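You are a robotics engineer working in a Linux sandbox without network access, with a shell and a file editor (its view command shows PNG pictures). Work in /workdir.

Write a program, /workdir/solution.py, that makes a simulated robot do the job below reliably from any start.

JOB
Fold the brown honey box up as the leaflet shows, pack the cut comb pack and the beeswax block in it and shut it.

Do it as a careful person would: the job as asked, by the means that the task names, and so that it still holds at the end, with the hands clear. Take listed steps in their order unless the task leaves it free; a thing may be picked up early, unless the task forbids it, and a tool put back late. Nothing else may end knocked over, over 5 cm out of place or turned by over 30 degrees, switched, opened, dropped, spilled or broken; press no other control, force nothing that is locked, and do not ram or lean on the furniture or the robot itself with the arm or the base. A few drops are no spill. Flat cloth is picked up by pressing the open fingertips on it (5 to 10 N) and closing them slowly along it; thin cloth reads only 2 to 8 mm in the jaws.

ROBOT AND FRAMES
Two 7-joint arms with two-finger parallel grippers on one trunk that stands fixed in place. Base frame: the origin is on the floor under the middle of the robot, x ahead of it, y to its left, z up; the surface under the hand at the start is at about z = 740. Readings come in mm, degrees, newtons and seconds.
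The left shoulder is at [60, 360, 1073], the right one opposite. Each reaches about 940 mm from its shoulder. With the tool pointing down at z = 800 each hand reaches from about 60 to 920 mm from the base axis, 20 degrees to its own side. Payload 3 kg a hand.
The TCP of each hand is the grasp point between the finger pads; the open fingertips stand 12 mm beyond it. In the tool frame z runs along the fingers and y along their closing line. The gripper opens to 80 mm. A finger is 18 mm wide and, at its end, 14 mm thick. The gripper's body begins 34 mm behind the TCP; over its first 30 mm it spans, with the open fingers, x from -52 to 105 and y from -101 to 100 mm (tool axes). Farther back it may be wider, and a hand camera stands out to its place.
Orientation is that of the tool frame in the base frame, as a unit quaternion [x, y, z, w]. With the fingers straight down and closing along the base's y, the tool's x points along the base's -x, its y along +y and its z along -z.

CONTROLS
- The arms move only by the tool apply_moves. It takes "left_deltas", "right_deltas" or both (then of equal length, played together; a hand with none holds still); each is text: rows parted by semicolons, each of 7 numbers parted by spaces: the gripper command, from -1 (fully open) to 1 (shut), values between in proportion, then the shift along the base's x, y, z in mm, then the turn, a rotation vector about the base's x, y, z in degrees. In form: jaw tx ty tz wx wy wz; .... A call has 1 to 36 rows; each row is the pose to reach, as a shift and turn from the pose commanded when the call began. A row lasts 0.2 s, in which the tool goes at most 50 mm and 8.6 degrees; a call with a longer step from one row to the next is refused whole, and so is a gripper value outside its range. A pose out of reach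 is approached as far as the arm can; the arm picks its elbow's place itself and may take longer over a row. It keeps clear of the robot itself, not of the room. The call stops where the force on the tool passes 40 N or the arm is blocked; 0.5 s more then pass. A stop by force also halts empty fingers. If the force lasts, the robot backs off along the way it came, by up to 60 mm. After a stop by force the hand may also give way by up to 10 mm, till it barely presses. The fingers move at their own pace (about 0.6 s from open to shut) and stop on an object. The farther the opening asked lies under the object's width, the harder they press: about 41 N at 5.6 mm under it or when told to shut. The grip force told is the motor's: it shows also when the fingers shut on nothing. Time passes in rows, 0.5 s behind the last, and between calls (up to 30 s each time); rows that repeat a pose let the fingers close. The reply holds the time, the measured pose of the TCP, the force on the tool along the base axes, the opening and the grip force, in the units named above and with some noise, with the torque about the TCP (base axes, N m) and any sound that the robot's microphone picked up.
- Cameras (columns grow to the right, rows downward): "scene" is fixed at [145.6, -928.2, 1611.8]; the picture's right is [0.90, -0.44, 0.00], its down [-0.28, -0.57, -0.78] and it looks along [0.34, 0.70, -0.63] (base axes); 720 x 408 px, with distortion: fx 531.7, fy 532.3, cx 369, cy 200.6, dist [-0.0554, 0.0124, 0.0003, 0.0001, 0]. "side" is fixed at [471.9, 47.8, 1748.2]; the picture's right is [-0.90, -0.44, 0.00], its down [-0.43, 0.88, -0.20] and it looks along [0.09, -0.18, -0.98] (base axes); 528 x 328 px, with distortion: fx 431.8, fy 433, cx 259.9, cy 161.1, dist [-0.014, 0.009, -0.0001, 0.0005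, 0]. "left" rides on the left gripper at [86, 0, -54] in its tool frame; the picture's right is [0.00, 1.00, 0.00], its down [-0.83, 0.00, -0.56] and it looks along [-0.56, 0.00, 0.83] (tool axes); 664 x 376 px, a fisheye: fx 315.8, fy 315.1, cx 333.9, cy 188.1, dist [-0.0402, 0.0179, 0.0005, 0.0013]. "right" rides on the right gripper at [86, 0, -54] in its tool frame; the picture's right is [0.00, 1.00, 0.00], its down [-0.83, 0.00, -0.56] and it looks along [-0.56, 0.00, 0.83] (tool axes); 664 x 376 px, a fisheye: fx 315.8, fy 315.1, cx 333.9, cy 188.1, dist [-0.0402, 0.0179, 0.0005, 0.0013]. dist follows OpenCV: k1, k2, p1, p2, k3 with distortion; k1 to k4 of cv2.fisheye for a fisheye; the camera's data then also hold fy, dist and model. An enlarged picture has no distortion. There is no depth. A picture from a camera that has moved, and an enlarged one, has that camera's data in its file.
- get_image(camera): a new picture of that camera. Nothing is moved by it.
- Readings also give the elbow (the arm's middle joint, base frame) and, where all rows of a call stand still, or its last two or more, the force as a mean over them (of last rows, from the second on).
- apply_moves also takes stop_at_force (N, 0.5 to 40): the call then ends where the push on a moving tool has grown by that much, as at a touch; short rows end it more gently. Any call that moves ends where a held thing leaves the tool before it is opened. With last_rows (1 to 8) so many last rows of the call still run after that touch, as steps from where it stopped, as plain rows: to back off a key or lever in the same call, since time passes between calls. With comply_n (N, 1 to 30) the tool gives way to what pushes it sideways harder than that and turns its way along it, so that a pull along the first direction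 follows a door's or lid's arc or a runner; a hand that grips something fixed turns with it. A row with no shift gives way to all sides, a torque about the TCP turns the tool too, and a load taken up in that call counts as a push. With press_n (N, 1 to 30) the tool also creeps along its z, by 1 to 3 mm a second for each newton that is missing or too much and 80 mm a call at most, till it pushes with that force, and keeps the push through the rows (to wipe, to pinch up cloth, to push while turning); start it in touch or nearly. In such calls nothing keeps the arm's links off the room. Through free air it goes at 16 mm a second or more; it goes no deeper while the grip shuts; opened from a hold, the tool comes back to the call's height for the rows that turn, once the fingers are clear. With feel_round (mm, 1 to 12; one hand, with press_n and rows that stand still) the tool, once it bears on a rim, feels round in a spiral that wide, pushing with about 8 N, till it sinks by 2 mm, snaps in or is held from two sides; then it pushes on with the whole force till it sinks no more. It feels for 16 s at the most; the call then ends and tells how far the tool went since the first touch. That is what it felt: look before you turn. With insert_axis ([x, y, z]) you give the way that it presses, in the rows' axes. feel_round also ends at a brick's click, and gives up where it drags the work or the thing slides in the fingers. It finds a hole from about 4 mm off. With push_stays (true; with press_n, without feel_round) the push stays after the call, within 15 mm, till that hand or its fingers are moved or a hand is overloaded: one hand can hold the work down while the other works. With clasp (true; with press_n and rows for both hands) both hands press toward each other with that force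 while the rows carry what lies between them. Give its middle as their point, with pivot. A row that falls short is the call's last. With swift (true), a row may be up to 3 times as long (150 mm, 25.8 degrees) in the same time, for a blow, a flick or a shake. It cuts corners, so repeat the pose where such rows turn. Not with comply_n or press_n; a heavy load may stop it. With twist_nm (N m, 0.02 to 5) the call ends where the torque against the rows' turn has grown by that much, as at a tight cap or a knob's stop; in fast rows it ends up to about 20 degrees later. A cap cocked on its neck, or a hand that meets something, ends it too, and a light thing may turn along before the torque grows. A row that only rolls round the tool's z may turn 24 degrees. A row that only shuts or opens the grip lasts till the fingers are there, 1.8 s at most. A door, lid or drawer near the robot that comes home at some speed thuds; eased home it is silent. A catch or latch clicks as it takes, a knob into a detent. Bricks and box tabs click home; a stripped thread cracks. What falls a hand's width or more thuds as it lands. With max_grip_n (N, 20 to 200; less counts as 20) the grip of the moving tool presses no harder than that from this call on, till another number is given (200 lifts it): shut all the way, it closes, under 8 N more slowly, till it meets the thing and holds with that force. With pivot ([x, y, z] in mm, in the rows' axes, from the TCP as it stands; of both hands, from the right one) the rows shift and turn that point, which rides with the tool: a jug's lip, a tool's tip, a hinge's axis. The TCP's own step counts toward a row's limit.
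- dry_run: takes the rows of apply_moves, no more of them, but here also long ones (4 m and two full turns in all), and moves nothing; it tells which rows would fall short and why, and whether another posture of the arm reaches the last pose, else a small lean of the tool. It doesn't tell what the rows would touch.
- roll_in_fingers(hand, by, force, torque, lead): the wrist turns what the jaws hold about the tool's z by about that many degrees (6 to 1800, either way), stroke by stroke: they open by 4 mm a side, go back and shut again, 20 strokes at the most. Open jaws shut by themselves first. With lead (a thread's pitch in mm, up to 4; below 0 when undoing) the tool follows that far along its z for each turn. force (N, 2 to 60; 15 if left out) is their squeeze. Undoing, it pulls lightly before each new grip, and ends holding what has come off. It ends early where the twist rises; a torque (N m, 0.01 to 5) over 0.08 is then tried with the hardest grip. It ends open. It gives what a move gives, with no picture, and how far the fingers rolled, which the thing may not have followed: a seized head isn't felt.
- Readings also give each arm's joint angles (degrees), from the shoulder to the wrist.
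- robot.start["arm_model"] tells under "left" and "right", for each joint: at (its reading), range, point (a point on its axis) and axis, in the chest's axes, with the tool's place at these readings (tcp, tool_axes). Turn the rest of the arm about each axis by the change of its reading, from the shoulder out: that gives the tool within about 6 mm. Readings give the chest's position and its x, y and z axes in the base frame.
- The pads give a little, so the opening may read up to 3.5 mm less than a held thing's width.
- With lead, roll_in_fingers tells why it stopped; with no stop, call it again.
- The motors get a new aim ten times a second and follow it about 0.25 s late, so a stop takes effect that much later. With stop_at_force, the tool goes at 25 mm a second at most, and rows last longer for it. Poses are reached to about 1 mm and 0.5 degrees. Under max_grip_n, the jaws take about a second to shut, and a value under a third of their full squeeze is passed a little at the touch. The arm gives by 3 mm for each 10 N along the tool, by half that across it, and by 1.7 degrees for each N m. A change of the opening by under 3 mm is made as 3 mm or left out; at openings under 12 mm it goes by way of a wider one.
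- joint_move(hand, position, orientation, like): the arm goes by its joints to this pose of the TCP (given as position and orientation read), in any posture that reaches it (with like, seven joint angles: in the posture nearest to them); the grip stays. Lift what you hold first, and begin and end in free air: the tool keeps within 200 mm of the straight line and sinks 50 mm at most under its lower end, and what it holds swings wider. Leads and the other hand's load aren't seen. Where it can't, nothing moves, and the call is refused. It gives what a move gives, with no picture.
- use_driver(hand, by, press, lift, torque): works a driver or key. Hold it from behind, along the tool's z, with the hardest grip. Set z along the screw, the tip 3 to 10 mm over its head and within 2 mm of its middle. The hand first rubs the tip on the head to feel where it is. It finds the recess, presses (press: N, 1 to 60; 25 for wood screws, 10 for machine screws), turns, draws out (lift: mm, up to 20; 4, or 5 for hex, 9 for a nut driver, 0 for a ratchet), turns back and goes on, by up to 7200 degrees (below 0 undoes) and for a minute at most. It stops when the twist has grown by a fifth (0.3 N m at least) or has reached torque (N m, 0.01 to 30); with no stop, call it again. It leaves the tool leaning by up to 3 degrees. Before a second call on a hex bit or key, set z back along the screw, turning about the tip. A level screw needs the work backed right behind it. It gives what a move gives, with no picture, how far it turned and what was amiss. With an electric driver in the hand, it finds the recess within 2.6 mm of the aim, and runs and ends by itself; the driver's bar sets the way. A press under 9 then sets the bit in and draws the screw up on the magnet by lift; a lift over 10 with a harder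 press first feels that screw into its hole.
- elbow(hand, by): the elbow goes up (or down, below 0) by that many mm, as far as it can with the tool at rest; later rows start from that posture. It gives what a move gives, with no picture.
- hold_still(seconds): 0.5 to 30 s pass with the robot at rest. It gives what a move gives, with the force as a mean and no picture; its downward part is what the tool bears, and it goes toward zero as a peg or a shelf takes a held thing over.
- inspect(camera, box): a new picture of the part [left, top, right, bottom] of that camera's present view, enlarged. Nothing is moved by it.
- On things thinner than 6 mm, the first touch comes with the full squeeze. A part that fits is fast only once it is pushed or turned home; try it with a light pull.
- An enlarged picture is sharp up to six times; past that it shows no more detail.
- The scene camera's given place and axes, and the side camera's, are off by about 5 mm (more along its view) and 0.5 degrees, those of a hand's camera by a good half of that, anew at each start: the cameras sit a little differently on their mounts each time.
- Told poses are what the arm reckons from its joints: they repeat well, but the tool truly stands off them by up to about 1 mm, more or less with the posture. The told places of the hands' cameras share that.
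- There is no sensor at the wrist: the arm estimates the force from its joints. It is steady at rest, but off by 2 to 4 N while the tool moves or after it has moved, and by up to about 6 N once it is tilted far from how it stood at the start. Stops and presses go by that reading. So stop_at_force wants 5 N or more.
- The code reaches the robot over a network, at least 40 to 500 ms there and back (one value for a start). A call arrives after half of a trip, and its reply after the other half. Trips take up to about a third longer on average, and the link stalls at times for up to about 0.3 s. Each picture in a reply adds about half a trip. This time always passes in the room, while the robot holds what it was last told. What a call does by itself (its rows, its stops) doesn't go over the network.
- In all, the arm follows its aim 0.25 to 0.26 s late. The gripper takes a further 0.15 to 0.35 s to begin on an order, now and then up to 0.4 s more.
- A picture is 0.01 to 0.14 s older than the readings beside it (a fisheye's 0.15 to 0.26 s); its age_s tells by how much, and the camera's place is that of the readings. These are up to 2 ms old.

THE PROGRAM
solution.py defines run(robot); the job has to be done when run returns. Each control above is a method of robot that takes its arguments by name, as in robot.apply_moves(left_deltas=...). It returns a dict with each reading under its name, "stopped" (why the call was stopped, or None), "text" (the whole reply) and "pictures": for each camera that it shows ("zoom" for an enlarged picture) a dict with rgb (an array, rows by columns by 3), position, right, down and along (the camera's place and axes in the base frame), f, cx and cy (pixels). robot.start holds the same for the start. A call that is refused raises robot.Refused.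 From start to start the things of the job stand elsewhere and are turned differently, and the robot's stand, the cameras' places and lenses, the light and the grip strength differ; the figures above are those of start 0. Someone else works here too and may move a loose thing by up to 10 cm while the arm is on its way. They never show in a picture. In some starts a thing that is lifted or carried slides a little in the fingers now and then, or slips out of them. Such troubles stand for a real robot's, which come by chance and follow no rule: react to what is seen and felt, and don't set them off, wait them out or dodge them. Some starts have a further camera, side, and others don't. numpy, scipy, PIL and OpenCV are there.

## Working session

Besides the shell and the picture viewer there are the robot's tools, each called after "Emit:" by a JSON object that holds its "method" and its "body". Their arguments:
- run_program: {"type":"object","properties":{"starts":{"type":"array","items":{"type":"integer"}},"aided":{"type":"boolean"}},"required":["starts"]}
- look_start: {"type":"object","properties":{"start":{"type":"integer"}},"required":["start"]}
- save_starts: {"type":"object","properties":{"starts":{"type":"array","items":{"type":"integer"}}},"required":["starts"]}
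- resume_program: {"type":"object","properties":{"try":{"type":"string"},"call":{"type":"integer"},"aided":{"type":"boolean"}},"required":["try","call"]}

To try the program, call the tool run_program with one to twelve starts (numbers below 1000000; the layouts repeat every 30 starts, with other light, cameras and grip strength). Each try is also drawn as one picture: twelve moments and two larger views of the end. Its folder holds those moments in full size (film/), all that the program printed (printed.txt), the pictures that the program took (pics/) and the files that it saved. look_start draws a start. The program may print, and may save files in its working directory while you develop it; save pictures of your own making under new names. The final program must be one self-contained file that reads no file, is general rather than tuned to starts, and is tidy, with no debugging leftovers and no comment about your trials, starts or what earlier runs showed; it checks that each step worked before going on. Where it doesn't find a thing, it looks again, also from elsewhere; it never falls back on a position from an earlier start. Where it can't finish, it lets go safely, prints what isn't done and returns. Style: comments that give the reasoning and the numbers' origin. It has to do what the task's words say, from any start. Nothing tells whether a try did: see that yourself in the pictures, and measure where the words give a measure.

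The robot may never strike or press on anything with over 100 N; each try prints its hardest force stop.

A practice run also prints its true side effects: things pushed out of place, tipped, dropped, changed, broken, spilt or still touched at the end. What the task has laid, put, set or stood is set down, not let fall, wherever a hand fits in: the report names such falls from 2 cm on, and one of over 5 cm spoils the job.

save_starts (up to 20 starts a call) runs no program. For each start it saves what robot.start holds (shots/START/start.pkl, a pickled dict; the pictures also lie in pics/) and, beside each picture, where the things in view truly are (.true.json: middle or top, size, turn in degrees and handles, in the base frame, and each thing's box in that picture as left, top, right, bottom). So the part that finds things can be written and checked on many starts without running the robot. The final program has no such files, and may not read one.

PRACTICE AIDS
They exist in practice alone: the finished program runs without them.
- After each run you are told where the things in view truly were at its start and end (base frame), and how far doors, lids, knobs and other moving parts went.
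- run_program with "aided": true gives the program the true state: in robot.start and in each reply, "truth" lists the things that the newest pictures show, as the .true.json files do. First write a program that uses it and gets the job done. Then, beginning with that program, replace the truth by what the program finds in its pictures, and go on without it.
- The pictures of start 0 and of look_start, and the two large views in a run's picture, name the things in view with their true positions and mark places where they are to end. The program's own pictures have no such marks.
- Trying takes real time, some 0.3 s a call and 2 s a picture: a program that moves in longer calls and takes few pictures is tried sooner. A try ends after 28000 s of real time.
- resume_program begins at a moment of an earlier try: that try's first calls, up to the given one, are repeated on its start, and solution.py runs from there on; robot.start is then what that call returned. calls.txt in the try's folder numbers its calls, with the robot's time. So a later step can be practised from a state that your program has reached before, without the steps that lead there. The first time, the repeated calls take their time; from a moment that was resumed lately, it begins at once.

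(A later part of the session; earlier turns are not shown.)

```bash
cd /workdir; cat src/d_fold.py
```

```text
# ---------------------------------------------------------------------------------------------- folding

def spring_back(angle):
    """Where a crease comes to rest after it was held at an angle for some seconds (measured on this card)."""
    return 0.6 * (angle - 14) + 5


class Crease:
    """A crease lying on the table, and the hand poses that curl the panel beyond it up.

    No finger gets under flat card. So the inner finger pins the card some way back from the crease, the outer
    pad grips the panel's cut edge by friction, and the hand rolls about the inner finger while it closes."""

    def __init__(self, box, x, y, outward, azimuth, width):
        self.hinge, self.outward, self.width = box.point(x, y), box.vector(*outward), width
        self.upright = box.tool(azimuth)
        # Seen from well behind the crease, each degree moves the panel's edge by most of a millimetre.
        self.lookout = viewpoint(self.hinge - 140 * self.outward, box.yaw + azimuth, 260, -5)

    def tips(self, out, z, gap):
        """Upright hand with the outer pad that far out from the crease."""
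        return self.hinge + (out - gap / 2) * self.outward + (z + TIP) * UP, self.upright, gap

    def pose(self, roll, gap, back, z, asked=None):
        """Hand rolled about the inner fingertip's outer edge, which stands back from the crease at height z."""
        rolled = turn(np.cross(self.outward, UP), roll)
        pivot = self.hinge - back * self.outward + z * UP
        return (pivot + rolled @ ((FINGER + gap / 2) * self.outward + TIP * UP), rolled @ self.upright,
                gap if asked is None else asked)

    def gap_at(self, angle, roll, back):
        """The opening at which the outer pad just touches the panel's edge."""
        return np.dot([self.width, CARD / 2], cs(angle - roll)) + back * cs(roll)[0] - FINGER

    def curl(self, first, last, back, most_roll):
        """(angle, roll, gap) along a stroke. The edge keeps its spot on the pad until the roll reaches its limit,
        then slides up it; once the panel has passed the finger's direction, the fingertip pushes on its face."""
        spot = max(self.width * cs(first)[1] - 1, 0)
        for angle in steps(first, last, 3):
            if angle > 90 + most_roll:
                cos, sin = cs(angle)
                radius = back * cs(most_roll)[1]
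                x, z = back + radius * cos + CARD / 2 * sin, radius * sin - CARD / 2 * (cos + 1)
                yield angle, np.degrees(np.arctan2(z, x)), np.hypot(x, z) - FINGER
            else:
                roll = most_roll if angle >= 100 else min(most_roll, brentq(
                    lambda r: self.width * cs(angle - r)[1] - back * cs(r)[1] - spot, -20, 60))
                yield angle, roll, self.gap_at(angle, roll, back)


PIN_Z = -8.0    # aimed height of the pinning finger: 11 mm under the card's top, which gives 20 to 25 N


class Folder(Porter):
    """The folds of the leaflet."""

    def bite(self, hand, crease, angle, back):
        """Pins the card and squeezes the panel's edge with 10 to 20 N. Returns the opening asked and the roll."""
        gap = crease.gap_at(angle, 0, back)
        # The outer tip skims the table, the inner one hovers, and the pad nudges the card into line.
        # Fingers that slide while they press would set off the force stop.
        skim = -np.degrees(6.5 / (gap + 2 * FINGER))
        self.move(hand, crease.tips(45, 110, gap), *(crease.pose(skim, gap, back - 5, z) for z in (50, 12)))
        self.move(hand, crease.pose(skim, gap, back - 5, 5.3), mm=1.2)
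        crease.hinge = crease.hinge - 3.5 * crease.outward
        self.move(hand, crease.pose(skim, gap, back, 5.3), mm=1.5)
        roll = -np.degrees(1.45 / gap) if angle < 4 else -0.5      # keeps the pad down past a flat edge
        self.move(hand, crease.pose(roll, gap, back, 0.5), crease.pose(roll, gap, back, PIN_Z + 2), mm=1.5)
        crease.hinge = crease.hinge + np.clip((self.arms.push(hand) - 18) * GIVE, -2, 3) * UP
        self.move(hand, crease.pose(roll, gap, back, PIN_Z), mm=1.5)
        for asked in (gap - 5.5, gap - 9):
            self.move(hand, crease.pose(roll, gap, back, PIN_Z, asked))
            if self.arms.grip(hand) > 6:
                break
        return asked, roll

    def stroke(self, hand, crease, angle, last, back, most_roll, hold=3):
        """Curls a panel from its present angle up to last, holds it there and lets it spring back."""
        if angle < 60:
            asked, first_roll = self.bite(hand, crease, angle, back)
        else:   # a standing panel is simply pushed over
            self.move(hand, crease.tips(40, 110, 70), crease.pose(0, 70, back, 70),
                      *(crease.pose(20, 62, back, z) for z in (20, 6)))
            self.move(hand, crease.pose(20, 62, back, -5), mm=1.5)
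            asked, first_roll, angle = 62, 0, min(angle, 80)
        path = list(crease.curl(angle, last, back, most_roll))
        forth = []
        for reached, roll, gap in path:
            wanted = gap - np.interp(reached, [40, 90], [5.5, 1.5])     # less squeeze once the edge has to slide
            z = PIN_Z - np.interp(roll, [0, 6], [0, 1.5]) + np.interp(reached, [30, 60], [0, 2.5])
            forth.append(crease.pose(roll + first_roll * np.clip(1 - roll / 5, 0, 1), gap, back, z,
                                     asked if reached < 25 and wanted > asked - 2 else min(asked, wanted)))
        self.move(hand, *forth)
        self.wait(hold)
        if last > 90:   # let go while bent this far, the panel would fling the whole card along
            self.move(hand, *(crease.pose(max(roll, 20), gap, back, -5)
                              for reached, roll, gap in path[::-2] if reached > spring_back(last) - 8))
        end = self.arms.aim[hand]
        self.move(hand, shifted(end, 18 * UP), mm=3)
        self.move(hand, shifted(end, 50 * UP + 12 * crease.outward, 80), crease.tips(45, 110, 80))

    # Step 2: the sides.

    def side_crease(self, sign, azimuth):
        return Crease(self.box, sign * HALF_X, 0, (sign, 0), azimuth, WALL)

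    def lift_side(self, sign, azimuth=-90):
        """Curls a side up until its edge stands above the pads, so that the fingers can close on it."""
        name = SIDE_NAMES[sign] + " side"

        def recheck():
            self.look("right", name, at=self.side_crease(sign, azimuth).lookout)

        def act():
            # From flat the pad holds only the edge's lowest millimetres, so a short stroke comes first.
            last, back, hold = (32, 30, 0.5) if self.state[name] < 6 else (75, 44, 3)
            self.stroke("right", self.side_crease(sign, azimuth), self.state[name], last, back, 31, hold)
            self.state[name] = spring_back(last)
            recheck()

        recheck()
        self.repeat(f"lifting the {name}", lambda: self.state[name] > 32, act, recheck, tries=7)

    def clamp_side(self, sign, azimuth):
        """Shuts the fingers on a raised side, just above the bottom, which sets it upright and makes it a handle."""
        crease = self.side_crease(sign, azimuth)
        self.move("right", crease.tips(42, 100, 80), crease.tips(42, 9, 80))
        self.move("right", crease.tips(42, 3.8, 80), mm=1.5)
        self.move("right", *2 * [crease.tips(2, 3.8, 0)], max_grip_n=20)
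        if not 1.5 < self.arms.gap("right") < 6:
            raise Trouble("the side is not between the fingers")
        self.move("right", crease.tips(2, 7, 0), mm=1.5)    # so that the inner finger does not drag the card on opening

    def release_side(self, sign, azimuth):
        name = SIDE_NAMES[sign] + " side"
        self.move("right", shifted(self.arms.aim["right"], 0, gap=80), max_grip_n=200)
        self.move("right", shifted(self.arms.aim["right"], 90 * UP))
        self.state[name] = spring_back(90)
        self.look("right", name, at=self.side_crease(sign, azimuth).lookout)

    def bring_blank(self, work):
        """Raises one side and slides the blank by it to the work place, lid to the left."""
        sign = min((1, -1), key=lambda s: self.box.point(s * HALF_X, 0) @ [1, 0.3, 0])    # away from the leaflet
        name = SIDE_NAMES[sign] + " side"

        def grip_azimuth():
            # A turn beyond the wrist's range begins with the hand the other way round and takes two grips.
            return -90 if -125 < wrap(self.box.yaw) < 105 else 90 - 360 * (wrap(self.box.yaw) > 0)

        def act():
            azimuth = grip_azimuth()
            self.lift_side(sign, azimuth)
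            self.clamp_side(sign, azimuth)
            yaw, middle = wrap(self.box.yaw), self.box.point(0, MIDDLE)[:2]
            last_yaw = 0 if azimuth == -90 else yaw - 75 * np.sign(yaw)
            end = work.point(0, MIDDLE)[:2]
            swing_x = min(end[0], self.far - SWEEP - 25) if abs(yaw) > 10 else end[0]
            stations = [(min(swing_x, middle[0]), middle[1], yaw), (swing_x, end[1], yaw),
                        *((swing_x, end[1], angle) for angle in steps(yaw, last_yaw, 6))]
            if last_yaw == 0:
                stations.append((*end, 0))
            path = []
            for x, y, angle in stations:
                place = Frame(*Frame(x, y, angle).point(0, -MIDDLE)[:2], angle)
                path.append(place.tip(sign * (HALF_X + 2), 0, 7, azimuth))
            self.move("right", *path, mm=25, laden=True)
            self.state.update(x=place.origin[0], y=place.origin[1], yaw=last_yaw)
            self.release_side(sign, azimuth)

        self.move("left", AWAY["left"])
        self.repeat("bringing the blank to the work place",
                    lambda: np.linalg.norm(self.box.origin - work.origin) < 20 and abs(wrap(self.box.yaw)) < 6,
                    act, lambda: self.look("right", name, at=self.side_crease(sign, grip_azimuth()).lookout), tries=5)
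        return sign

    def fold_side(self, sign):
        """Bends a side far over the bottom, so that it springs back to upright."""
        name = SIDE_NAMES[sign] + " side"
        last = 160

        def act():
            nonlocal last
            if self.state[name] < 45:
                self.lift_side(sign)
                self.clamp_side(sign, -90)
                self.release_side(sign, -90)
            crease = self.side_crease(sign, -90)

            def pushing(angle):     # the fingertip on the side's outer face, 35 mm from the crease
                cos, sin = cs(angle)
                return crease.tips(35 * cos + CARD / 2 * sin, 35 * sin + CARD / 2 * (1 - cos), 60)

            self.move("right", crease.tips(42, 100, 60))
            self.hold_down("left", 150)
            self.move("right", crease.tips(42, 12, 60))
            self.move("right", *(crease.tips(out, z, 60) for out, z in ((28, 20), (15, 29), (2, 35))),
                      *map(pushing, steps(90, last, 4)), mm=5)
            self.wait(5)
            self.move("right", *map(pushing, steps(last, 85, 10)), crease.tips(20, 35, 60), crease.tips(20, 70, 60), mm=8)
            self.lift_off("left")
            self.state[name] = 88
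            for ear in ("front ear", "back ear"):   # they meet the flat walls and are bent back a little
                self.state[f"{SIDE_NAMES[sign]} {ear}"] = -10
            self.look_over("right", 10, name)
            last = min(172, last + (90 - self.state[name]) / 0.6)

        self.repeat(f"folding the {name}", lambda: self.state[name] > 84, act, lambda: self.look_over("right", 10, name))

    # Step 3: the ears.

    def lift_front_edge(self):
        """Raises the far end of the front wall for a finger to get under; once the ears are in, the hand has no room."""
        def crease():
            return Crease(self.box, 0, ROLL_Y, (0, -1), -180, 45)

        def recheck():
            self.look("right", "inner wall", at=crease().lookout)

        def act():
            angle = self.state["inner wall"]
            self.stroke("right", crease(), angle if angle > 4 else 0, 60 if angle < 10 else 70, 38, 31)
            self.state["inner wall"] = spring_back(55)
            recheck()

        recheck()
        self.repeat("lifting the front edge", lambda: self.state["inner wall"] > 20, act, recheck, tries=5)

    def fold_ears(self, end):
        """Sweeps both ears of one end (-1 front, 1 back) in to 145 degrees, while the other hand pins the other end."""
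        hand, holder, length, part = ("right", "left", 56, "front ear") if end < 0 else ("left", "right", 49, "back ear")
        names = {sign: f"{side} {part}" for sign, side in SIDE_NAMES.items()}

        def pushing(sign, angle):
            cos, sin = cs(angle)
            if angle <= 90:
                # With the pad's corner, low down: a push high up would tip the side and wedge the ear on the card.
                radius = length - 20
                x, z, gap = 77 - radius * sin + CARD / 2 * cos - 22, 7, 44
            else:   # with the back of the shut fingers, which are 20 mm thick at the ear's top
                radius = length - np.interp(angle, [91, 120], [28, 16])
                x, z, gap = np.interp(angle, [90, 150], [79, 82]) - radius * sin + CARD / 2 * cos - 20, 16, 0
            y = EAR_Y + radius * cos + CARD / 2 * sin + CORNER + 0.5
            return self.box.tip(sign * x, end * y, z, 90 * OUTWARD[hand], gap=gap)

        def recheck():
            self.look_over(hand, 10 * end, *names.values())

        def act():
            self.move(hand, self.box.tip(0, end * 100, 120, 90 * OUTWARD[hand], gap=44))
            self.hold_down(holder, -end * 130)
            for sign, name in names.items():
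                if self.state[name] > 65:
                    continue
                first = self.state[name] - 22
                self.move(hand, *(shifted(pushing(sign, first), z * UP, 44) for z in (60, 4)), mm=25)
                self.move(hand, *(pushing(sign, angle) for angle in (first, *steps(first, 90, 15), 91, 105, 120, 132, 145)), mm=5)
                self.wait(4)
                # Back along the arc: rising with the ear still pressing on them, the fingers would pull the side open.
                clear = shifted(pushing(sign, 91), self.box.vector(0, end * 9))
                self.move(hand, *(pushing(sign, angle) for angle in (132, 120, 105)), clear, shifted(clear, 50 * UP), mm=10)
                self.state[name] = spring_back(145)
            self.lift_off(holder)
            recheck()

        self.move(holder, REST[holder])
        recheck()
        self.repeat(f"folding the {part}s", lambda: min(self.state[name] for name in names.values()) > 65, act, recheck)
        self.move(hand, REST[hand])

    # Steps 4 and 5: the double front wall.

    def raise_front(self):
        """Gets under the front edge with the shut fingers and sweeps the wall up and its end over the ears."""
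        box = self.box

        def pushing(y, z, lean):
            return box.tip(0, y, z, -90, lean, 0, corner=-1)

        self.move("right", pushing(-170, 90, 10), pushing(-170, 12, 14), mm=25)
        self.holder = "left"
        self.move("left", *(box.tip(0, 42, z, 90, 12, 50) for z in (80, 12)), mm=25)
        self.move("left", box.tip(0, 42, -4, 90, 12), mm=1.3)
        self.move("right", *(pushing(*step) for step in (
            (-155, 10, 14), (-143, 16, 14), (-130, 30, 16), (-112, 48, 20), (-90, 58, 22), (-62, 63, 22),
            (-42, 62, 22), (-28, 55, 20), (-20, 46, 18))), mm=5)
        self.wait(6)
        self.move("right", pushing(-35, 70, 20), pushing(-80, 90, 20), pushing(-120, 100, 10), mm=8)
        self.lift_off("left", 85)
        self.state.update({"front wall": 60, "wall top": 26, "inner wall": 28})

    def lock_front(self):
        """Rolls the inner wall down between the fingers and presses its tabs into the slots. True if both click."""
        box = self.box

        def pinch(y, z, tilt, gap, asked=None, lean=0):
            # y and z place the lower edge of the pad inside the box; tilt leans the hand back over the outer one.
            rotation = turn(box.vector(1, 0), tilt) @ box.tool(-180, lean)
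            middle = box.point(0, *([y, z] - gap / 2 * cs(tilt)))
            return middle - TIP * rotation[:, 2], rotation, gap if asked is None else asked

        self.move("right", pinch(-110, 130, 0, 40))
        self.hold_down("left", 160)
        self.move("right", pinch(-105, 66, 30, 40))
        self.move("right", *(pinch(*step) for step in ((-70, 68, 30, 40), (-50, 68, 30, 40), (-35, 66, 30, 40))), mm=4)
        for step in ((-27, 61, 28, 40), (-24, 51, 22, 40), (-24, 42, 17, 40), (-25, 33, 13, 40), (-30, 25, 8, 34),
                     (-36, 19, 5, 28), (-45, 14, 2, 19), (-50, 17, 0, 13, 12)):
            self.move("right", pinch(*step), mm=3)
        # Leaning sideways brings the palm onto the wall's top, while the pads keep the tabs over their slots.
        self.move("right", pinch(-50, 17, 0, 13, 12, -20), deg=4)
        for z in (12, 10, 8, 6):
            self.move("right", pinch(-50, z, 0, 13, 12, -20), mm=1)
            if self.arms.push("right") > 12:
                break
        position, rotation, _ = pinch(-53.3, z, 0, 9.5, lean=-20)
        heard = self.move("right", (position, rotation, 0), max_grip_n=20)
        for step in range(1, 7):
            heard += self.move("right", (position - 0.5 * step * UP, turn(box.vector(0, 1), 2 * step) @ rotation, 0), deg=1)
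            if self.arms.push("right") > 27:
                break
        heard += self.move("right", shifted(self.arms.aim["right"], 0, gap=20), max_grip_n=200)
        heard += self.move("right", pinch(-43, 25, 0, 30, lean=-30), pinch(-43, 90, 0, 30), mm=10)
        self.lift_off("left")
        self.state.update({"front wall": 90, "wall top": 82, "inner wall": 98})
        return heard.count("click") >= 2

    def fold_front(self):
        clicked = False

        def recheck():
            self.look_over("right", -20, "front wall")

        def act():
            nonlocal clicked
            if self.state["front wall"] < 40:
                self.raise_front()
            else:
                clicked = self.lock_front()
            recheck()
            if self.state["front wall"] < 80 and self.state["wall top"] > 60:   # the wall has unrolled again
                self.state.update({"wall top": 30, "inner wall": 65})
                recheck()

        self.repeat("locking the front wall", lambda: clicked and self.state["front wall"] > 84, act, recheck, tries=5)

    # Step 7: the lid's wings and flap.

    def fold_lid_part(self, name, goal, least):
        """Creases a wing or the flap, with the lid lying on the table, so that it comes to rest near goal."""
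        last = (goal - 5) / 0.6 + (10 if name != "flap" else 11)

        def crease():
            if name == "flap":
                return Crease(self.box, 0, FLAP_Y, (0, 1), 180, 34)
            sign = 1 if name == "right wing" else -1
            return Crease(self.box, sign * WING_X, 172, (sign, 0), 90, 35)

        def recheck():
            self.look("left", name, at=crease().lookout)

        def act():
            nonlocal last
            angle = self.state[name]
            if angle < 12:
                self.stroke("left", crease(), angle if angle > 5 else 0, 42, 34, 30, 0.5)
                self.state[name] = spring_back(42)
                recheck()
                return
            # On the wings the hand stays close and flat, or its body would push the other wing down.
            self.stroke("left", crease(), angle, last, *((52, 30) if name == "flap" else (46, 26)), hold=4)
            self.state[name] = goal
            recheck()
            last = min(164, last + max(goal - self.state[name], 0) / 0.6)

        recheck()
        self.repeat(f"folding the {name}", lambda: self.state[name] > least, act, recheck, tries=6)
```

```bash
cd /workdir; cat src/e_shut.py; cat dev/log.py; cat tools/lg.sh; cat mkd
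```

```text
# ---------------------------------------------------------------------------------------------- lid and packing

class Packer(Folder):
    """Raises the lid, packs the goods and shuts the box."""

    def front_hold(self, z):
        """The right fingertips over the front wall, the hand leaning well away from the lid's path."""
        return self.box.tip(0, -58, z, -90, 44, 40, corner=1)

    def hold_front(self):
        self.holder = "right"
        self.move("right", self.front_hold(100), self.front_hold(51))
        self.move("right", self.front_hold(41), mm=1.3)

    def behind_lid(self, y, z, lean):
        return self.box.tip(0, y, z, 90, lean, 0, corner=-1)

    def pushing_lid(self, angle):
        """The shut left fingers on the lid's outside, with the lid at that angle to the table (180 is shut).

        The back wall is the softer crease and takes four fifths of the turn until it meets the ears."""
        lean = np.interp(angle, [20, 45, 100, 150], [25, 35, 30, 40])
        hinge = [HALF_Y, CARD / 2] + WALL * cs(min(90, 0.82 * angle))
        outside = cs(angle - 90)
        if angle < 90 - lean:   # the lid's far edge rides on the fingers' back
            tip = hinge + LID * cs(angle) - np.interp(angle, [15, 45], [22, 38]) * cs(90 - lean)
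        else:                   # past square to the fingers, their other edge is the one that touches
            tip = hinge + np.interp(angle, [55, 110], [75, 70]) * cs(angle)
            tip += outside * 2 * CORNER * max(cs(angle + lean - 180)[1] * (angle > 180 - lean), 0)
        return self.behind_lid(*(tip + CARD / 2 * outside), lean)

    def start_back_wall(self):
        """Lifts the lid by a wing, as one stiff piece with the back wall, so that the lower crease gives first."""
        box = self.box

        def handle(angle, height=17, gap=None):
            raised = turn(box.vector(1, 0), angle)
            rotation = raised @ box.tool(90, 28)
            tips = box.point(0, HALF_Y, CARD / 2) + raised @ box.vector(WING_X, WALL + 62, height)
            return tips - TIP * rotation[:, 2], rotation, gap

        self.move("left", handle(0, 90, 30))
        self.hold_front()
        self.move("left", handle(0), mm=8)
        self.move("left", handle(0, gap=0), max_grip_n=40)
        self.move("left", *map(handle, steps(0, 48, 3)), laden=True)    # any higher and the arms would meet
        self.wait(1)
        self.move("left", *map(handle, steps(48, 18, 4)))
        self.move("left", handle(18, gap=25), max_grip_n=200)
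        self.move("left", handle(18, 70), mm=8)
        self.move("left", self.behind_lid(290, 150, 20))
        self.move("right", self.front_hold(100), mm=15)
        self.state["back wall"] = 17

    def stand_back_wall(self):
        """Pushes the lid up from behind until the back wall stands against the ears; it springs back to half way."""
        self.move("left", self.behind_lid(290, 100, 20))
        self.hold_front()
        self.move("left", self.behind_lid(255, 18, 24), self.pushing_lid(15), mm=10)
        self.move("left", *map(self.pushing_lid, (30, 45, 55, 65, 80, 95, 110)), mm=4)
        self.wait(1)
        self.move("left", *map(self.pushing_lid, (95, 80, 65, 55, 45)), self.behind_lid(240, 80, 25),
                  self.behind_lid(290, 150, 20), mm=10)
        self.move("right", self.front_hold(100), mm=15)
        self.state.update({"back wall": 44, "lid": 6})

    def fold_back_wall(self):
        def recheck():
            self.move("left", REST["left"])
            self.look_over("right", 50, "back wall")

        def act():
            if self.state["back wall"] < 12:
                self.start_back_wall()
            else:
                self.stand_back_wall()
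            recheck()

        self.repeat("raising the back wall", lambda: self.state["back wall"] > 35, act, recheck, tries=4)

    def in_box(self, name):
        """Where one of the goods lies in the box, as X, Y and turn from along Y; None if it is not there."""
        box = self.box
        view = self.view("right", viewpoint(box.point(0, 10), box.yaw - 90, 260, -20))
        self.match([view], [])
        place = find_block(name, [view], CARD)
        if place is None or np.any(np.abs(self.box.local(place.origin)[:2]) > [HALF_X, HALF_Y]):
            return None
        return (*self.box.local(place.origin)[:2], wrap(place.yaw - self.box.yaw - 90, 180))

    def put_in(self, name, place, x, z):
        """Takes one of the goods over the front wall and lets go at X = x with the fingertips at height z."""
        place = self.grasp("right", name, place)
        box = self.box
        low, high = GRIP_Z + 12, GRIP_Z + 52
        self.carry("right", name, place.tip(0, 0, low, 0), place.tip(-110, 0, low, 0), box.tip(x, -150, low, -90))
        self.carry("right", name, box.tip(x, -125, high, -90), box.tip(x, 4, high, -90), mm=25)
        self.carry("right", name, box.tip(x, 4, z + 5, -90), mm=6)
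        self.move("right", box.tip(x, 4, z, -90), mm=1.5)
        self.move("right", box.tip(x, 4, z, -90, gap=self.arms.gap("right") + 4), max_grip_n=200)
        self.move("right", box.tip(x, 4, 60, -90), mm=6)

    def pack(self, name, place, x, z):
        lying = None

        def act():
            nonlocal lying
            self.put_in(name, place, x, z)
            recheck()

        def recheck():
            nonlocal lying, place
            lying = self.in_box(name)
            if lying is None:
                place = self.locate(name)
                self.move("left", REST["left"])

        self.repeat(f"packing the {name}", lambda: lying is not None, act, recheck, tries=4)
        return lying

    def pack_goods(self, places):
        """Both lie lengthwise along Y. The walls leave the fingers no room to set the comb down far to the side,
        so it is pushed there; the wax is let go with the fingertips just over the comb, 12 mm above the bottom."""
        self.pack("comb pack", places["comb pack"], -15, GRIP_Z + CARD + 0.5)

        def pushing(x, z):
            return self.box.tip(x, 4, z, -90, gap=0)

        self.move("right", pushing(38, 90), pushing(38, 60))
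        self.move("right", pushing(38, 12), mm=8)
        self.move("right", pushing(4, 12), mm=3)
        self.move("right", pushing(12, 14), pushing(12, 100), mm=15)
        self.in_box("comb pack")
        self.pack("wax block", places["wax block"], 21, CARD + GOODS["comb pack"][2] + 1)

    def close_lid(self):
        """Step 8. The left hand swings the lid over while the right one bends the flap in behind the front wall."""
        def guiding(y, z, lean=30):
            return self.box.tip(0, y, z, -90, lean, 40, corner=-1)

        def tucking(lid, flap, radius=25):
            # The fingertips' edge on the flap's outside, never so low that the fingers meet the front wall.
            y, z = [HALF_Y, CARD / 2 + WALL] + LID * cs(lid) + radius * cs(lid + flap) + CARD / 2 * cs(lid + flap - 90)
            return guiding(y, max(z, 54.5))

        self.move("left", self.behind_lid(290, 150, 25))
        self.hold_front()
        self.move("left", self.behind_lid(240, 80, 25), self.pushing_lid(45), mm=15)
        self.move("left", *map(self.pushing_lid, (60, 75, 90, 105, 120, 135, 145)), mm=4)
        self.move("right", self.front_hold(50), guiding(-85, 64, 44), guiding(-85, 85), mm=4)
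        self.move("left", self.pushing_lid(153), mm=2)
        self.state.update({"back wall": 88, "lid": 65})
        self.match([self.view("right")], [])
        self.move("right", *(tucking(153, flap) for flap in (55, 75, 90, 106)), mm=2)
        down = ((157, 25), (161, 25), (164, 21), (167, 16))
        self.move_both({"left": [self.pushing_lid(lid) for lid, _ in down],
                        "right": [tucking(lid, 104, radius) for lid, radius in down]}, mm=1.5)
        self.move("right", guiding(-80, 58), mm=3)
        for lid in (172, 176, 179, 182, 185):
            self.move("left", self.pushing_lid(lid), mm=2)
            if self.arms.push("left") > 18:
                break
        self.wait(10)   # lets the lid's creases set
        self.move("left", shifted(self.arms.aim["left"], 10 * UP), mm=2)
        self.move_both({"left": [shifted(self.arms.aim["left"], self.box.vector(0, 40, 60))], "right": [guiding(-110, 110)]}, mm=15)
        self.state.update({"back wall": 88, "lid": 92, "flap": 87})

    def shut(self):
        def recheck():
            self.move("left", AWAY["left"])
            self.look("right", "lid", "back wall", at=viewpoint(self.box.point(0, 0, 20), self.box.yaw - 170, 260, 15))

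        def act():
            self.close_lid()
            self.wait(5)
            recheck()

        self.repeat("shutting the lid", lambda: self.state["back wall"] + self.state["lid"] > 175, act, recheck)


def run(robot):
    job = Packer(robot)
    places = {}

    def set_up():
        job.survey()
        # The hands need 165 mm of table before the box's middle and 205 mm of air behind it.
        work = Frame(min(max(470, job.near + 165), job.far - 205), -45, 0)
        for name, offset in (("wax block", 65), ("comb pack", -65)):
            places[name] = job.park(name, work.origin[0] + offset)
        places["first side"] = job.bring_blank(work)

    def fold_sides():
        job.fold_side(places["first side"])
        job.fold_side(-places["first side"])

    def fold_ears():
        job.fold_ears(1)
        job.lift_front_edge()
        job.fold_ears(-1)

    def crease_lid():
        job.move("right", REST["right"])
        for name, goal, least in (("right wing", 92, 86), ("left wing", 92, 86), ("right wing", 92, 86), ("flap", 73, 64)):
            job.fold_lid_part(name, goal, least)

    plan = [("clear the work place", set_up), ("fold the sides up", fold_sides), ("fold the ears in", fold_ears),
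            ("roll and lock the front wall", job.fold_front), ("crease the wings and the flap", crease_lid),
            ("raise the back wall", job.fold_back_wall), ("pack the goods", lambda: job.pack_goods(places)),
            ("shut the lid", job.shut)]
    try:
        while plan:
            plan[0][1]()
            plan.pop(0)
        print("The box is folded, packed and shut.")
    except Trouble as trouble:
        print(f"Stopped: {trouble}. Not done: {', '.join(name for name, _ in plan)}.")
    try:
        job.withdraw()
    except Trouble as trouble:
        print(f"The hands could not be drawn clear: {trouble}.")

# ---------------------------------------------------------------- development only
import traceback, pickle
np.set_printoptions(precision=1, suppress=True, linewidth=200)
TRUTH = {}
def note_truth(r):
    t = r.get('truth')
    if t:
        for x in (t['things'] if isinstance(t, dict) else t):
            TRUTH[x['name'].replace('brown honey box ', '') if x['name'] != 'lid' else 'jar lid'] = dict(x, t=id(t))
def true_frame(name='brown honey box'):
    t = TRUTH[name]; c = np.array(t['centre'], float); yaw = t['yaw']
    l, w = TRUTH.get('lid'), TRUTH.get('back wall')
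    if name == 'brown honey box' and l and w and l['t'] == t['t'] and abs(l['now']) < 3 and abs(w['now']) < 3:
        d = np.array(l['centre']) - c; yaw += np.clip(wrap(np.degrees(np.arctan2(-d[0], d[1])) - yaw), -.5, .5)
    return Frame(c[0], c[1], yaw)
def log(*a): open('log.txt', 'a').write(' '.join(str(x) for x in a) + '\n')
_call = Arms.call; _old = {}
def call(s, control, **k):
    r = _call(s, control, **k); note_truth(r); s.n = getattr(s, 'n', 0) + 1
    st = [f for f in traceback.extract_stack() if f.filename.endswith('solution.py') and f.name not in ('call', 'send', 'move', 'move_both', '<genexpr>', '<lambda>', 'wait')][-1]
    out = '%3d %6.1f %s:%d ' % (s.n, s.readings['time_s'], st.name, st.lineno)
    B = WORLD
    if 'brown honey box' in TRUTH:
        t = TRUTH['brown honey box']; B = true_frame(); out += 'box %.0f %.0f %.0f y%.1f t%.0f ' % (*t['centre'], B.yaw, t['tilt'])
    elif getattr(s, 'job', None) is not None and getattr(s.job, 'box', None) is not None: B = s.job.box
    for h in HANDS:
        if h + '_deltas' in k:
            p, R = s.pose(h); g = s.gap(h); a = B.local(p + R @ [0, -g / 2, TIP]); c = B.local(p + R @ [0, g / 2, TIP]); F = B.axes.T @ r[h + '_force']
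            out += '%s(%.1f %.1f %.1f)(%.1f %.1f %.1f) g%.1f f%.1f F(%.0f %.0f %.0f) ' % (h[0].upper(), *a, *c, g, s.grip(h), *F)
    if control != 'apply_moves': out += control + ' '
    for n, v in TRUTH.items():
        if 'now' in v and _old.get(n, 0) != round(v['now']): _old[n] = round(v['now']); out += '%s=%d ' % (''.join(w[0] for w in n.split()), _old[n])
    if r.get('stopped'): out += 'STOP ' + r['stopped'][:90]
    for l in r['text'].split('\n'):
        if 'heard' in l or 'out of reach' in l: out += ' ' + l[:150]
    log(out)
    if control == 'get_image' and r.get('truth'): pickle.dump((s.n, k['camera'], s.readings['time_s'], dict(TRUTH), [s.pose(h) for h in HANDS]), open('truth.pkl', 'ab'))
    return r
Arms.call = call
TN = {n: n.replace('wing', 'lid wing').replace('flap', 'lid flap') for n in CREASES}
def errs(s):
    out = 'SEE %.1f %.1f y%.1f ' % tuple(s.state[k] for k in PLACE)
    if 'brown honey box' in TRUTH:
        B = true_frame(); out += 'err(%.1f %.1f %.1f) ' % (*B.local(s.box.origin)[:2], wrap(s.box.yaw - B.yaw))
    return out + ' '.join('%s=%.0f/%s' % (''.join(w[0] for w in TN[n].split()), s.state[n], '%.0f' % TRUTH[TN[n]]['now'] if TN[n] in TRUTH else '?') for n in CREASES if abs(s.state[n]) > 2 or abs(TRUTH.get(TN[n], {}).get('now', 0)) > 2)
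_fit = fit_box; AG = []
def fit_box(*a, **k):
    r = _fit(*a, **k); AG.append('%.2f' % r[2]); return r
_match = Bench.match
def match(s, views, loose):
    AG.clear(); before = dict(s.state); r = _match(s, views, loose); log('   ', errs(s), 'ag', *AG, r)
    pickle.dump((s.arms.n, before, loose, dict(s.state), s.mounts, len(views)), open('looks.pkl', 'ab')); return r
Bench.match = match
_survey = Bench.survey
def survey(s):
    s.arms.job = s; note_truth(s.arms.robot.start); _survey(s); log('   ', errs(s), 'ag', *AG, s.mounts, 'near far', s.near, s.far)
Bench.survey = survey
_find = find_block
def find_block(name, views, floor=0.0):
    F = _find(name, views, floor); t = TRUTH.get({'comb pack': 'cut comb pack', 'wax block': 'beeswax block'}[name])
    log('    FIND', name, F and (F.origin[:2], round(F.yaw)), *(('err', F.origin[:2] - t['centre'][:2], round(wrap(F.yaw - t['yaw'], 180), 1)) if F and t else ())); return F
_run = run
def run(robot):
    try: _run(robot)
    except Exception as e: print('ERR', repr(e)[:200], [f.lineno for f in traceback.extract_tb(e.__traceback__)])
#!/bin/bash
# usage: lg.sh run first last  -> compact log
awk -v a=${2:-0} -v b=${3:-9999} '{ if ($1 ~ /^[0-9]+$/) n=$1; if (n>=a && n<=b) print }' runs/$1/log.txt | grep -v 'get_image *$' | sed -E 's/ +/ /g; s/ 74[12] y/ y/; s/ t0 / /; s/stopped in //; s/the force on the tool passed its limit//; s/\(the reading.*//' | cut -c1-${4:-200}
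#!/bin/bash
cat src/[a-e]_*.py dev/log.py "$@" > solution.py
```

```bash
cd /workdir; ls runs | tail -20; ls
```

```text
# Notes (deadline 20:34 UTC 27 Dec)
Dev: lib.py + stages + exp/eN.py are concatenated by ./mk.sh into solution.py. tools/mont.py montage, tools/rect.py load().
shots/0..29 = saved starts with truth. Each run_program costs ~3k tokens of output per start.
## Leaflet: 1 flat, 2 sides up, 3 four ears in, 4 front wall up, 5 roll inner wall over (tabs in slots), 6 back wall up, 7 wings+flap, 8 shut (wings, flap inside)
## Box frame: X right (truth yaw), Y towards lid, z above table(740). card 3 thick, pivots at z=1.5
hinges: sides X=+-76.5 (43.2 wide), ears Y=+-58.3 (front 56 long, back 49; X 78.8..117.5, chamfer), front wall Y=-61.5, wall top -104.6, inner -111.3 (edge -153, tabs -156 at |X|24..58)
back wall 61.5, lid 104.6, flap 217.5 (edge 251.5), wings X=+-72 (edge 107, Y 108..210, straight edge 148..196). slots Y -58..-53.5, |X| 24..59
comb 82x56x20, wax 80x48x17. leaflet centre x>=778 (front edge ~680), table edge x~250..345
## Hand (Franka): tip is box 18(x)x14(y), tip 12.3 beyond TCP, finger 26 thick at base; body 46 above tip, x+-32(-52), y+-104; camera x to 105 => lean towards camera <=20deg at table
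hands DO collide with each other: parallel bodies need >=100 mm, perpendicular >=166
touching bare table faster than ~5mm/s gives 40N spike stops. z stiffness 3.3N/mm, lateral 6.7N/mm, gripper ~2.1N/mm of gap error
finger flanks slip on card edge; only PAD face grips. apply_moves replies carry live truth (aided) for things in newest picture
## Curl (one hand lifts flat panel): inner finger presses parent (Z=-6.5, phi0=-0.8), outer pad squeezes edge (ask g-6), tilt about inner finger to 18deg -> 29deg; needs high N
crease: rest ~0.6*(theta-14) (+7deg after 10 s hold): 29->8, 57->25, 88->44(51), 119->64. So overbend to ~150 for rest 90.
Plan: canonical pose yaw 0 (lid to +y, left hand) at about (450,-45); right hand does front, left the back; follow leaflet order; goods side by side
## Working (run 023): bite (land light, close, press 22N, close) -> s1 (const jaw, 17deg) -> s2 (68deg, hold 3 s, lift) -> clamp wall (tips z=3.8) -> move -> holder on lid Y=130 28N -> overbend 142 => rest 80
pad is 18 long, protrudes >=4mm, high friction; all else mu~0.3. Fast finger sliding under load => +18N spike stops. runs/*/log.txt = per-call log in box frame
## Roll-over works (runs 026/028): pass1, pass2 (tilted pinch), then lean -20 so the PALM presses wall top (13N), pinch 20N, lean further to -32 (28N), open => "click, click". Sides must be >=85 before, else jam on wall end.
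resume 028_start5 call 162 = tray locked
045_start16
045_start8
046_start0
046_start13
046_start16
046_start5
047_start0
047_start13
047_start16
047_start24
047_start5
048_start0
048_start10
048_start13
048_start16
048_start24
048_start5
048_start6
048_start8
049_start5
dev
exp
lib.py
mk
mk.sh
mkd
pics
runs
shots
solution.py
src
st1.py
st2.py
st3.py
start0
tools
view
```

```bash
cd /workdir; for s in 5 0 13 16 10; do echo == $s; grep -n -E "start_back_wall" runs/048_start$s/log.txt | sed -E 's/ +/ /g; s/ 74[12] y/ y/; s/ t0 / /' | cut -d: -f2- | cut -c1-190 | sed -n '2,7p'; done; cat exp/e30.py | head -60
```

```text
== 5
331 733.5 start_back_wall:1130 box 490 -54 y4.3 L(56.4 167.6 19.0)(86.6 167.4 19.1) g30.2 f0.0 F(1 -0 2) 
332 734.7 start_back_wall:1131 box 490 -54 y4.3 L(70.9 167.2 18.8)(73.7 167.2 18.8) g2.8 f21.6 F(1 -1 1) rlw=90 
333 738.8 start_back_wall:1132 box 490 -54 746 y4.0 t4 L(70.7 122.8 91.6)(73.5 122.8 91.6) g2.8 f22.3 F(1 6 0) rbe=80 l=22 bw=25 lfe=91 rfe=91 fw=91 
334 740.4 start_back_wall:1133 box 490 -54 745 y4.0 t4 hold_still rbe=81 l=20 bw=28 
335 742.6 start_back_wall:1134 box 490 -54 y4.0 t1 L(69.7 155.2 50.8)(72.5 155.2 50.8) g2.8 f21.0 F(1 -6 1) rbe=80 l=9 bw=11 lfe=90 rfe=90 fw=90 
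336 743.7 start_back_wall:1135 box 490 -54 y4.0 L(58.5 157.4 50.8)(83.3 157.4 50.7) g24.8 f0.1 F(1 -1 0) l=6 bw=8 fw=89 
== 0
378 912.6 start_back_wall:1130 box 534 -89 y14.4 L(55.9 167.3 17.3)(86.3 167.3 17.3) g30.4 f0.0 F(0 -2 -1) 
379 914.0 start_back_wall:1131 box 534 -89 y14.7 L(70.8 167.3 17.5)(73.3 167.3 17.5) g2.5 f41.0 F(2 -1 0) fw=90 rlw=90 
380 918.2 start_back_wall:1132 box 535 -91 746 y14.0 t4 L(69.9 127.9 89.7)(72.4 127.9 89.7) g2.5 f41.4 F(4 9 -0) rfe=91 lfe=91 rbe=80 bw=23 fw=91 l=22 
381 920.0 start_back_wall:1133 box 535 -91 745 y15.0 t3 hold_still rbe=81 bw=28 l=19 
382 922.5 start_back_wall:1134 box 535 -91 y15.0 L(70.8 157.3 48.4)(73.3 157.3 48.4) g2.5 f40.6 F(2 -4 -2) rbe=79 bw=14 l=5 
383 923.7 start_back_wall:1135 box 535 -91 y15.0 L(60.1 158.3 48.5)(84.7 158.1 48.5) g24.6 f0.1 F(1 -1 -1) bw=11 
== 13
341 771.7 start_back_wall:1130 box 501 -51 y2.8 L(58.5 167.4 17.4)(88.6 167.5 17.3) g30.1 f0.1 F(1 -0 0) 
342 773.7 start_back_wall:1131 box 501 -51 y2.5 L(70.8 167.9 17.8)(73.4 167.9 17.8) g2.6 f37.9 F(0 -2 -0) rlw=90 
343 777.8 start_back_wall:1132 box 503 -51 746 y2.0 t5 L(70.3 127.9 90.9)(72.9 127.9 90.9) g2.6 f37.2 F(1 8 -0) lfe=91 l=19 rlw=89 fw=91 bw=25 rbe=80 rfe=91 
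344 779.5 start_back_wall:1133 box 503 -51 744 y2.0 t3 hold_still l=11 bw=35 rbe=83 
345 781.8 start_back_wall:1134 box 502 -51 y3.0 t1 L(72.2 156.7 50.0)(74.8 156.7 50.0) g2.6 f38.2 F(1 -3 -1) l=3 rlw=90 bw=14 rbe=79 
346 782.9 start_back_wall:1135 box 502 -51 y3.0 L(61.3 157.9 50.1)(85.9 157.7 50.1) g24.6 f0.0 F(1 -1 -0) fw=90 bw=11 
== 16
350 770.4 start_back_wall:1130 box 528 -54 y-0.7 L(58.2 166.3 18.3)(88.6 166.2 18.4) g30.4 f0.1 F(0 1 -0) 
351 771.6 start_back_wall:1131 box 528 -54 y-0.7 L(70.7 166.6 17.8)(73.5 166.6 17.8) g2.8 f24.9 F(0 1 0) 
352 775.6 start_back_wall:1132 box 529 -54 743 y-1.0 t2 L(70.3 122.1 91.2)(73.1 122.1 91.2) g2.8 f25.3 F(2 6 -1) lfe=91 fw=91 bw=41 rfe=91 l=6 rbe=84 
353 777.2 start_back_wall:1133 box 529 -54 743 y-1.0 t2 hold_still 
354 779.4 start_back_wall:1134 box 529 -54 y-1.0 L(70.0 155.8 50.0)(72.8 155.8 50.0) g2.8 f24.7 F(2 2 -0) lfe=90 fw=90 bw=18 rfe=90 l=0 rbe=82 
355 780.6 start_back_wall:1135 box 529 -54 y-1.0 L(58.5 156.9 50.4)(83.1 157.0 50.6) g24.6 f0.0 F(0 1 -1) bw=16 
== 10
447 873.4 start_back_wall:1130 box 481 -53 y-3.9 L(58.5 168.3 18.3)(89.1 168.4 18.3) g30.6 f0.1 F(-2 0 2) iw=97 
448 874.9 start_back_wall:1131 box 482 -52 y-3.9 L(71.7 167.0 17.9)(74.4 167.0 17.9) g2.7 f38.4 F(-1 -1 1) rlw=90 
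449 878.9 start_back_wall:1132 box 482 -53 746 y-4.0 t4 L(72.7 126.4 90.0)(75.4 126.4 90.0) g2.7 f38.3 F(1 11 4) l=21 rbe=80 bw=24 lfe=91 rfe=91 fw=91 
450 880.5 start_back_wall:1133 box 482 -53 745 y-4.0 t3 hold_still l=18 rbe=81 bw=28 
451 882.8 start_back_wall:1134 box 482 -54 y-4.0 L(71.0 157.9 49.3)(73.7 157.9 49.3) g2.7 f38.2 F(-1 -3 1) l=4 bw=15 
452 883.9 start_back_wall:1135 box 482 -53 y-4.0 L(60.8 158.4 49.5)(85.3 158.4 49.5) g24.5 f0.0 F(-1 0 2) rlw=87 bw=10 
def run(robot):
    j=Packer(robot); A=j.arms
    def q(tag):
        print(tag, round(A.readings['time_s'],1), *[(np.round(A.readings[h+'_joint angles']).astype(int), np.round(A.readings[h+'_elbow']).astype(int)) for h in HANDS])
    q('start')
    t=j.move_both({h:[REST[h]] for h in HANDS}); print(t); q('rest')
    home={h:A.readings[h+'_joint angles'] for h in HANDS}
    j.state.update(x=470,y=-45,yaw=0); B=j.box
    for k in range(2):
        j.move('right',B.tip(90,0,110,-90),B.tip(0,-110,110,-180),viewpoint(B.point(0,0),-90,300,-12)); q('a')
        j.move('right',WORLD.tip(600,50,90,20),WORLD.tip(500,-400,90,-90),REST['right']); q('b')
    for like in (home['right'],[0,-20,0,150,0,40,0],[-20,-20,20,150,0,40,0]):
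        try:
            r=A.call('joint_move',hand='right',position=list(map(float,REST['right'][0])),orientation=list(map(float,Rotation.from_matrix(REST['right'][1]).as_quat())),like=like); q('jm'); print(A.pose('right')[0]-REST['right'][0], r['text'][:150].replace('\n','|'))
        except Trouble as e: print(e)
    A.call('joint_move',hand='right',position=list(map(float,REST['right'][0])),orientation=list(map(float,Rotation.from_matrix(REST['right'][1]).as_quat())),like=home['right'])
    B.origin[2]+=30
    def handle(angle, height=17, gap=None):
        raised = turn(B.vector(1, 0), angle); rotation = raised @ B.tool(90, 28)
        tips = B.point(0, HALF_Y, CARD / 2) + raised @ B.vector(WING_X, WALL + 62, height)
        return tips - TIP * rotation[:, 2], rotation, gap
    for hx in (0,-45):
        j.move('left',handle(0,90,30)); j.move('right',B.tip(hx,-58,100,-90,44,40,corner=1),B.tip(hx,-58,47,-90,44,40,corner=1)); q('hold')
        for a in (30,40,48,55,62,70,78,86):
            try: j.move('left',handle(a),mm=10,deg=3); print(hx,a,A.pose('left')[0]-A.aim['left'][0],end=';')
            except Trouble as e: print(a,str(e)[-90:]); break
        q('top'); j.move('left',handle(20,60)); j.move('right',B.tip(hx,-58,100,-90,44,40,corner=1))
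    for y,z,l in ((200,50,45),(160,90,50),(60,100,50),(55,70,50),(10,60,40)):
        try: j.move('left',B.tip(0,y,z,90,l,0,corner=-1)); q('push %d %d'%(y,z))
        except Trouble as e: print(y,z,str(e)[-90:])
```

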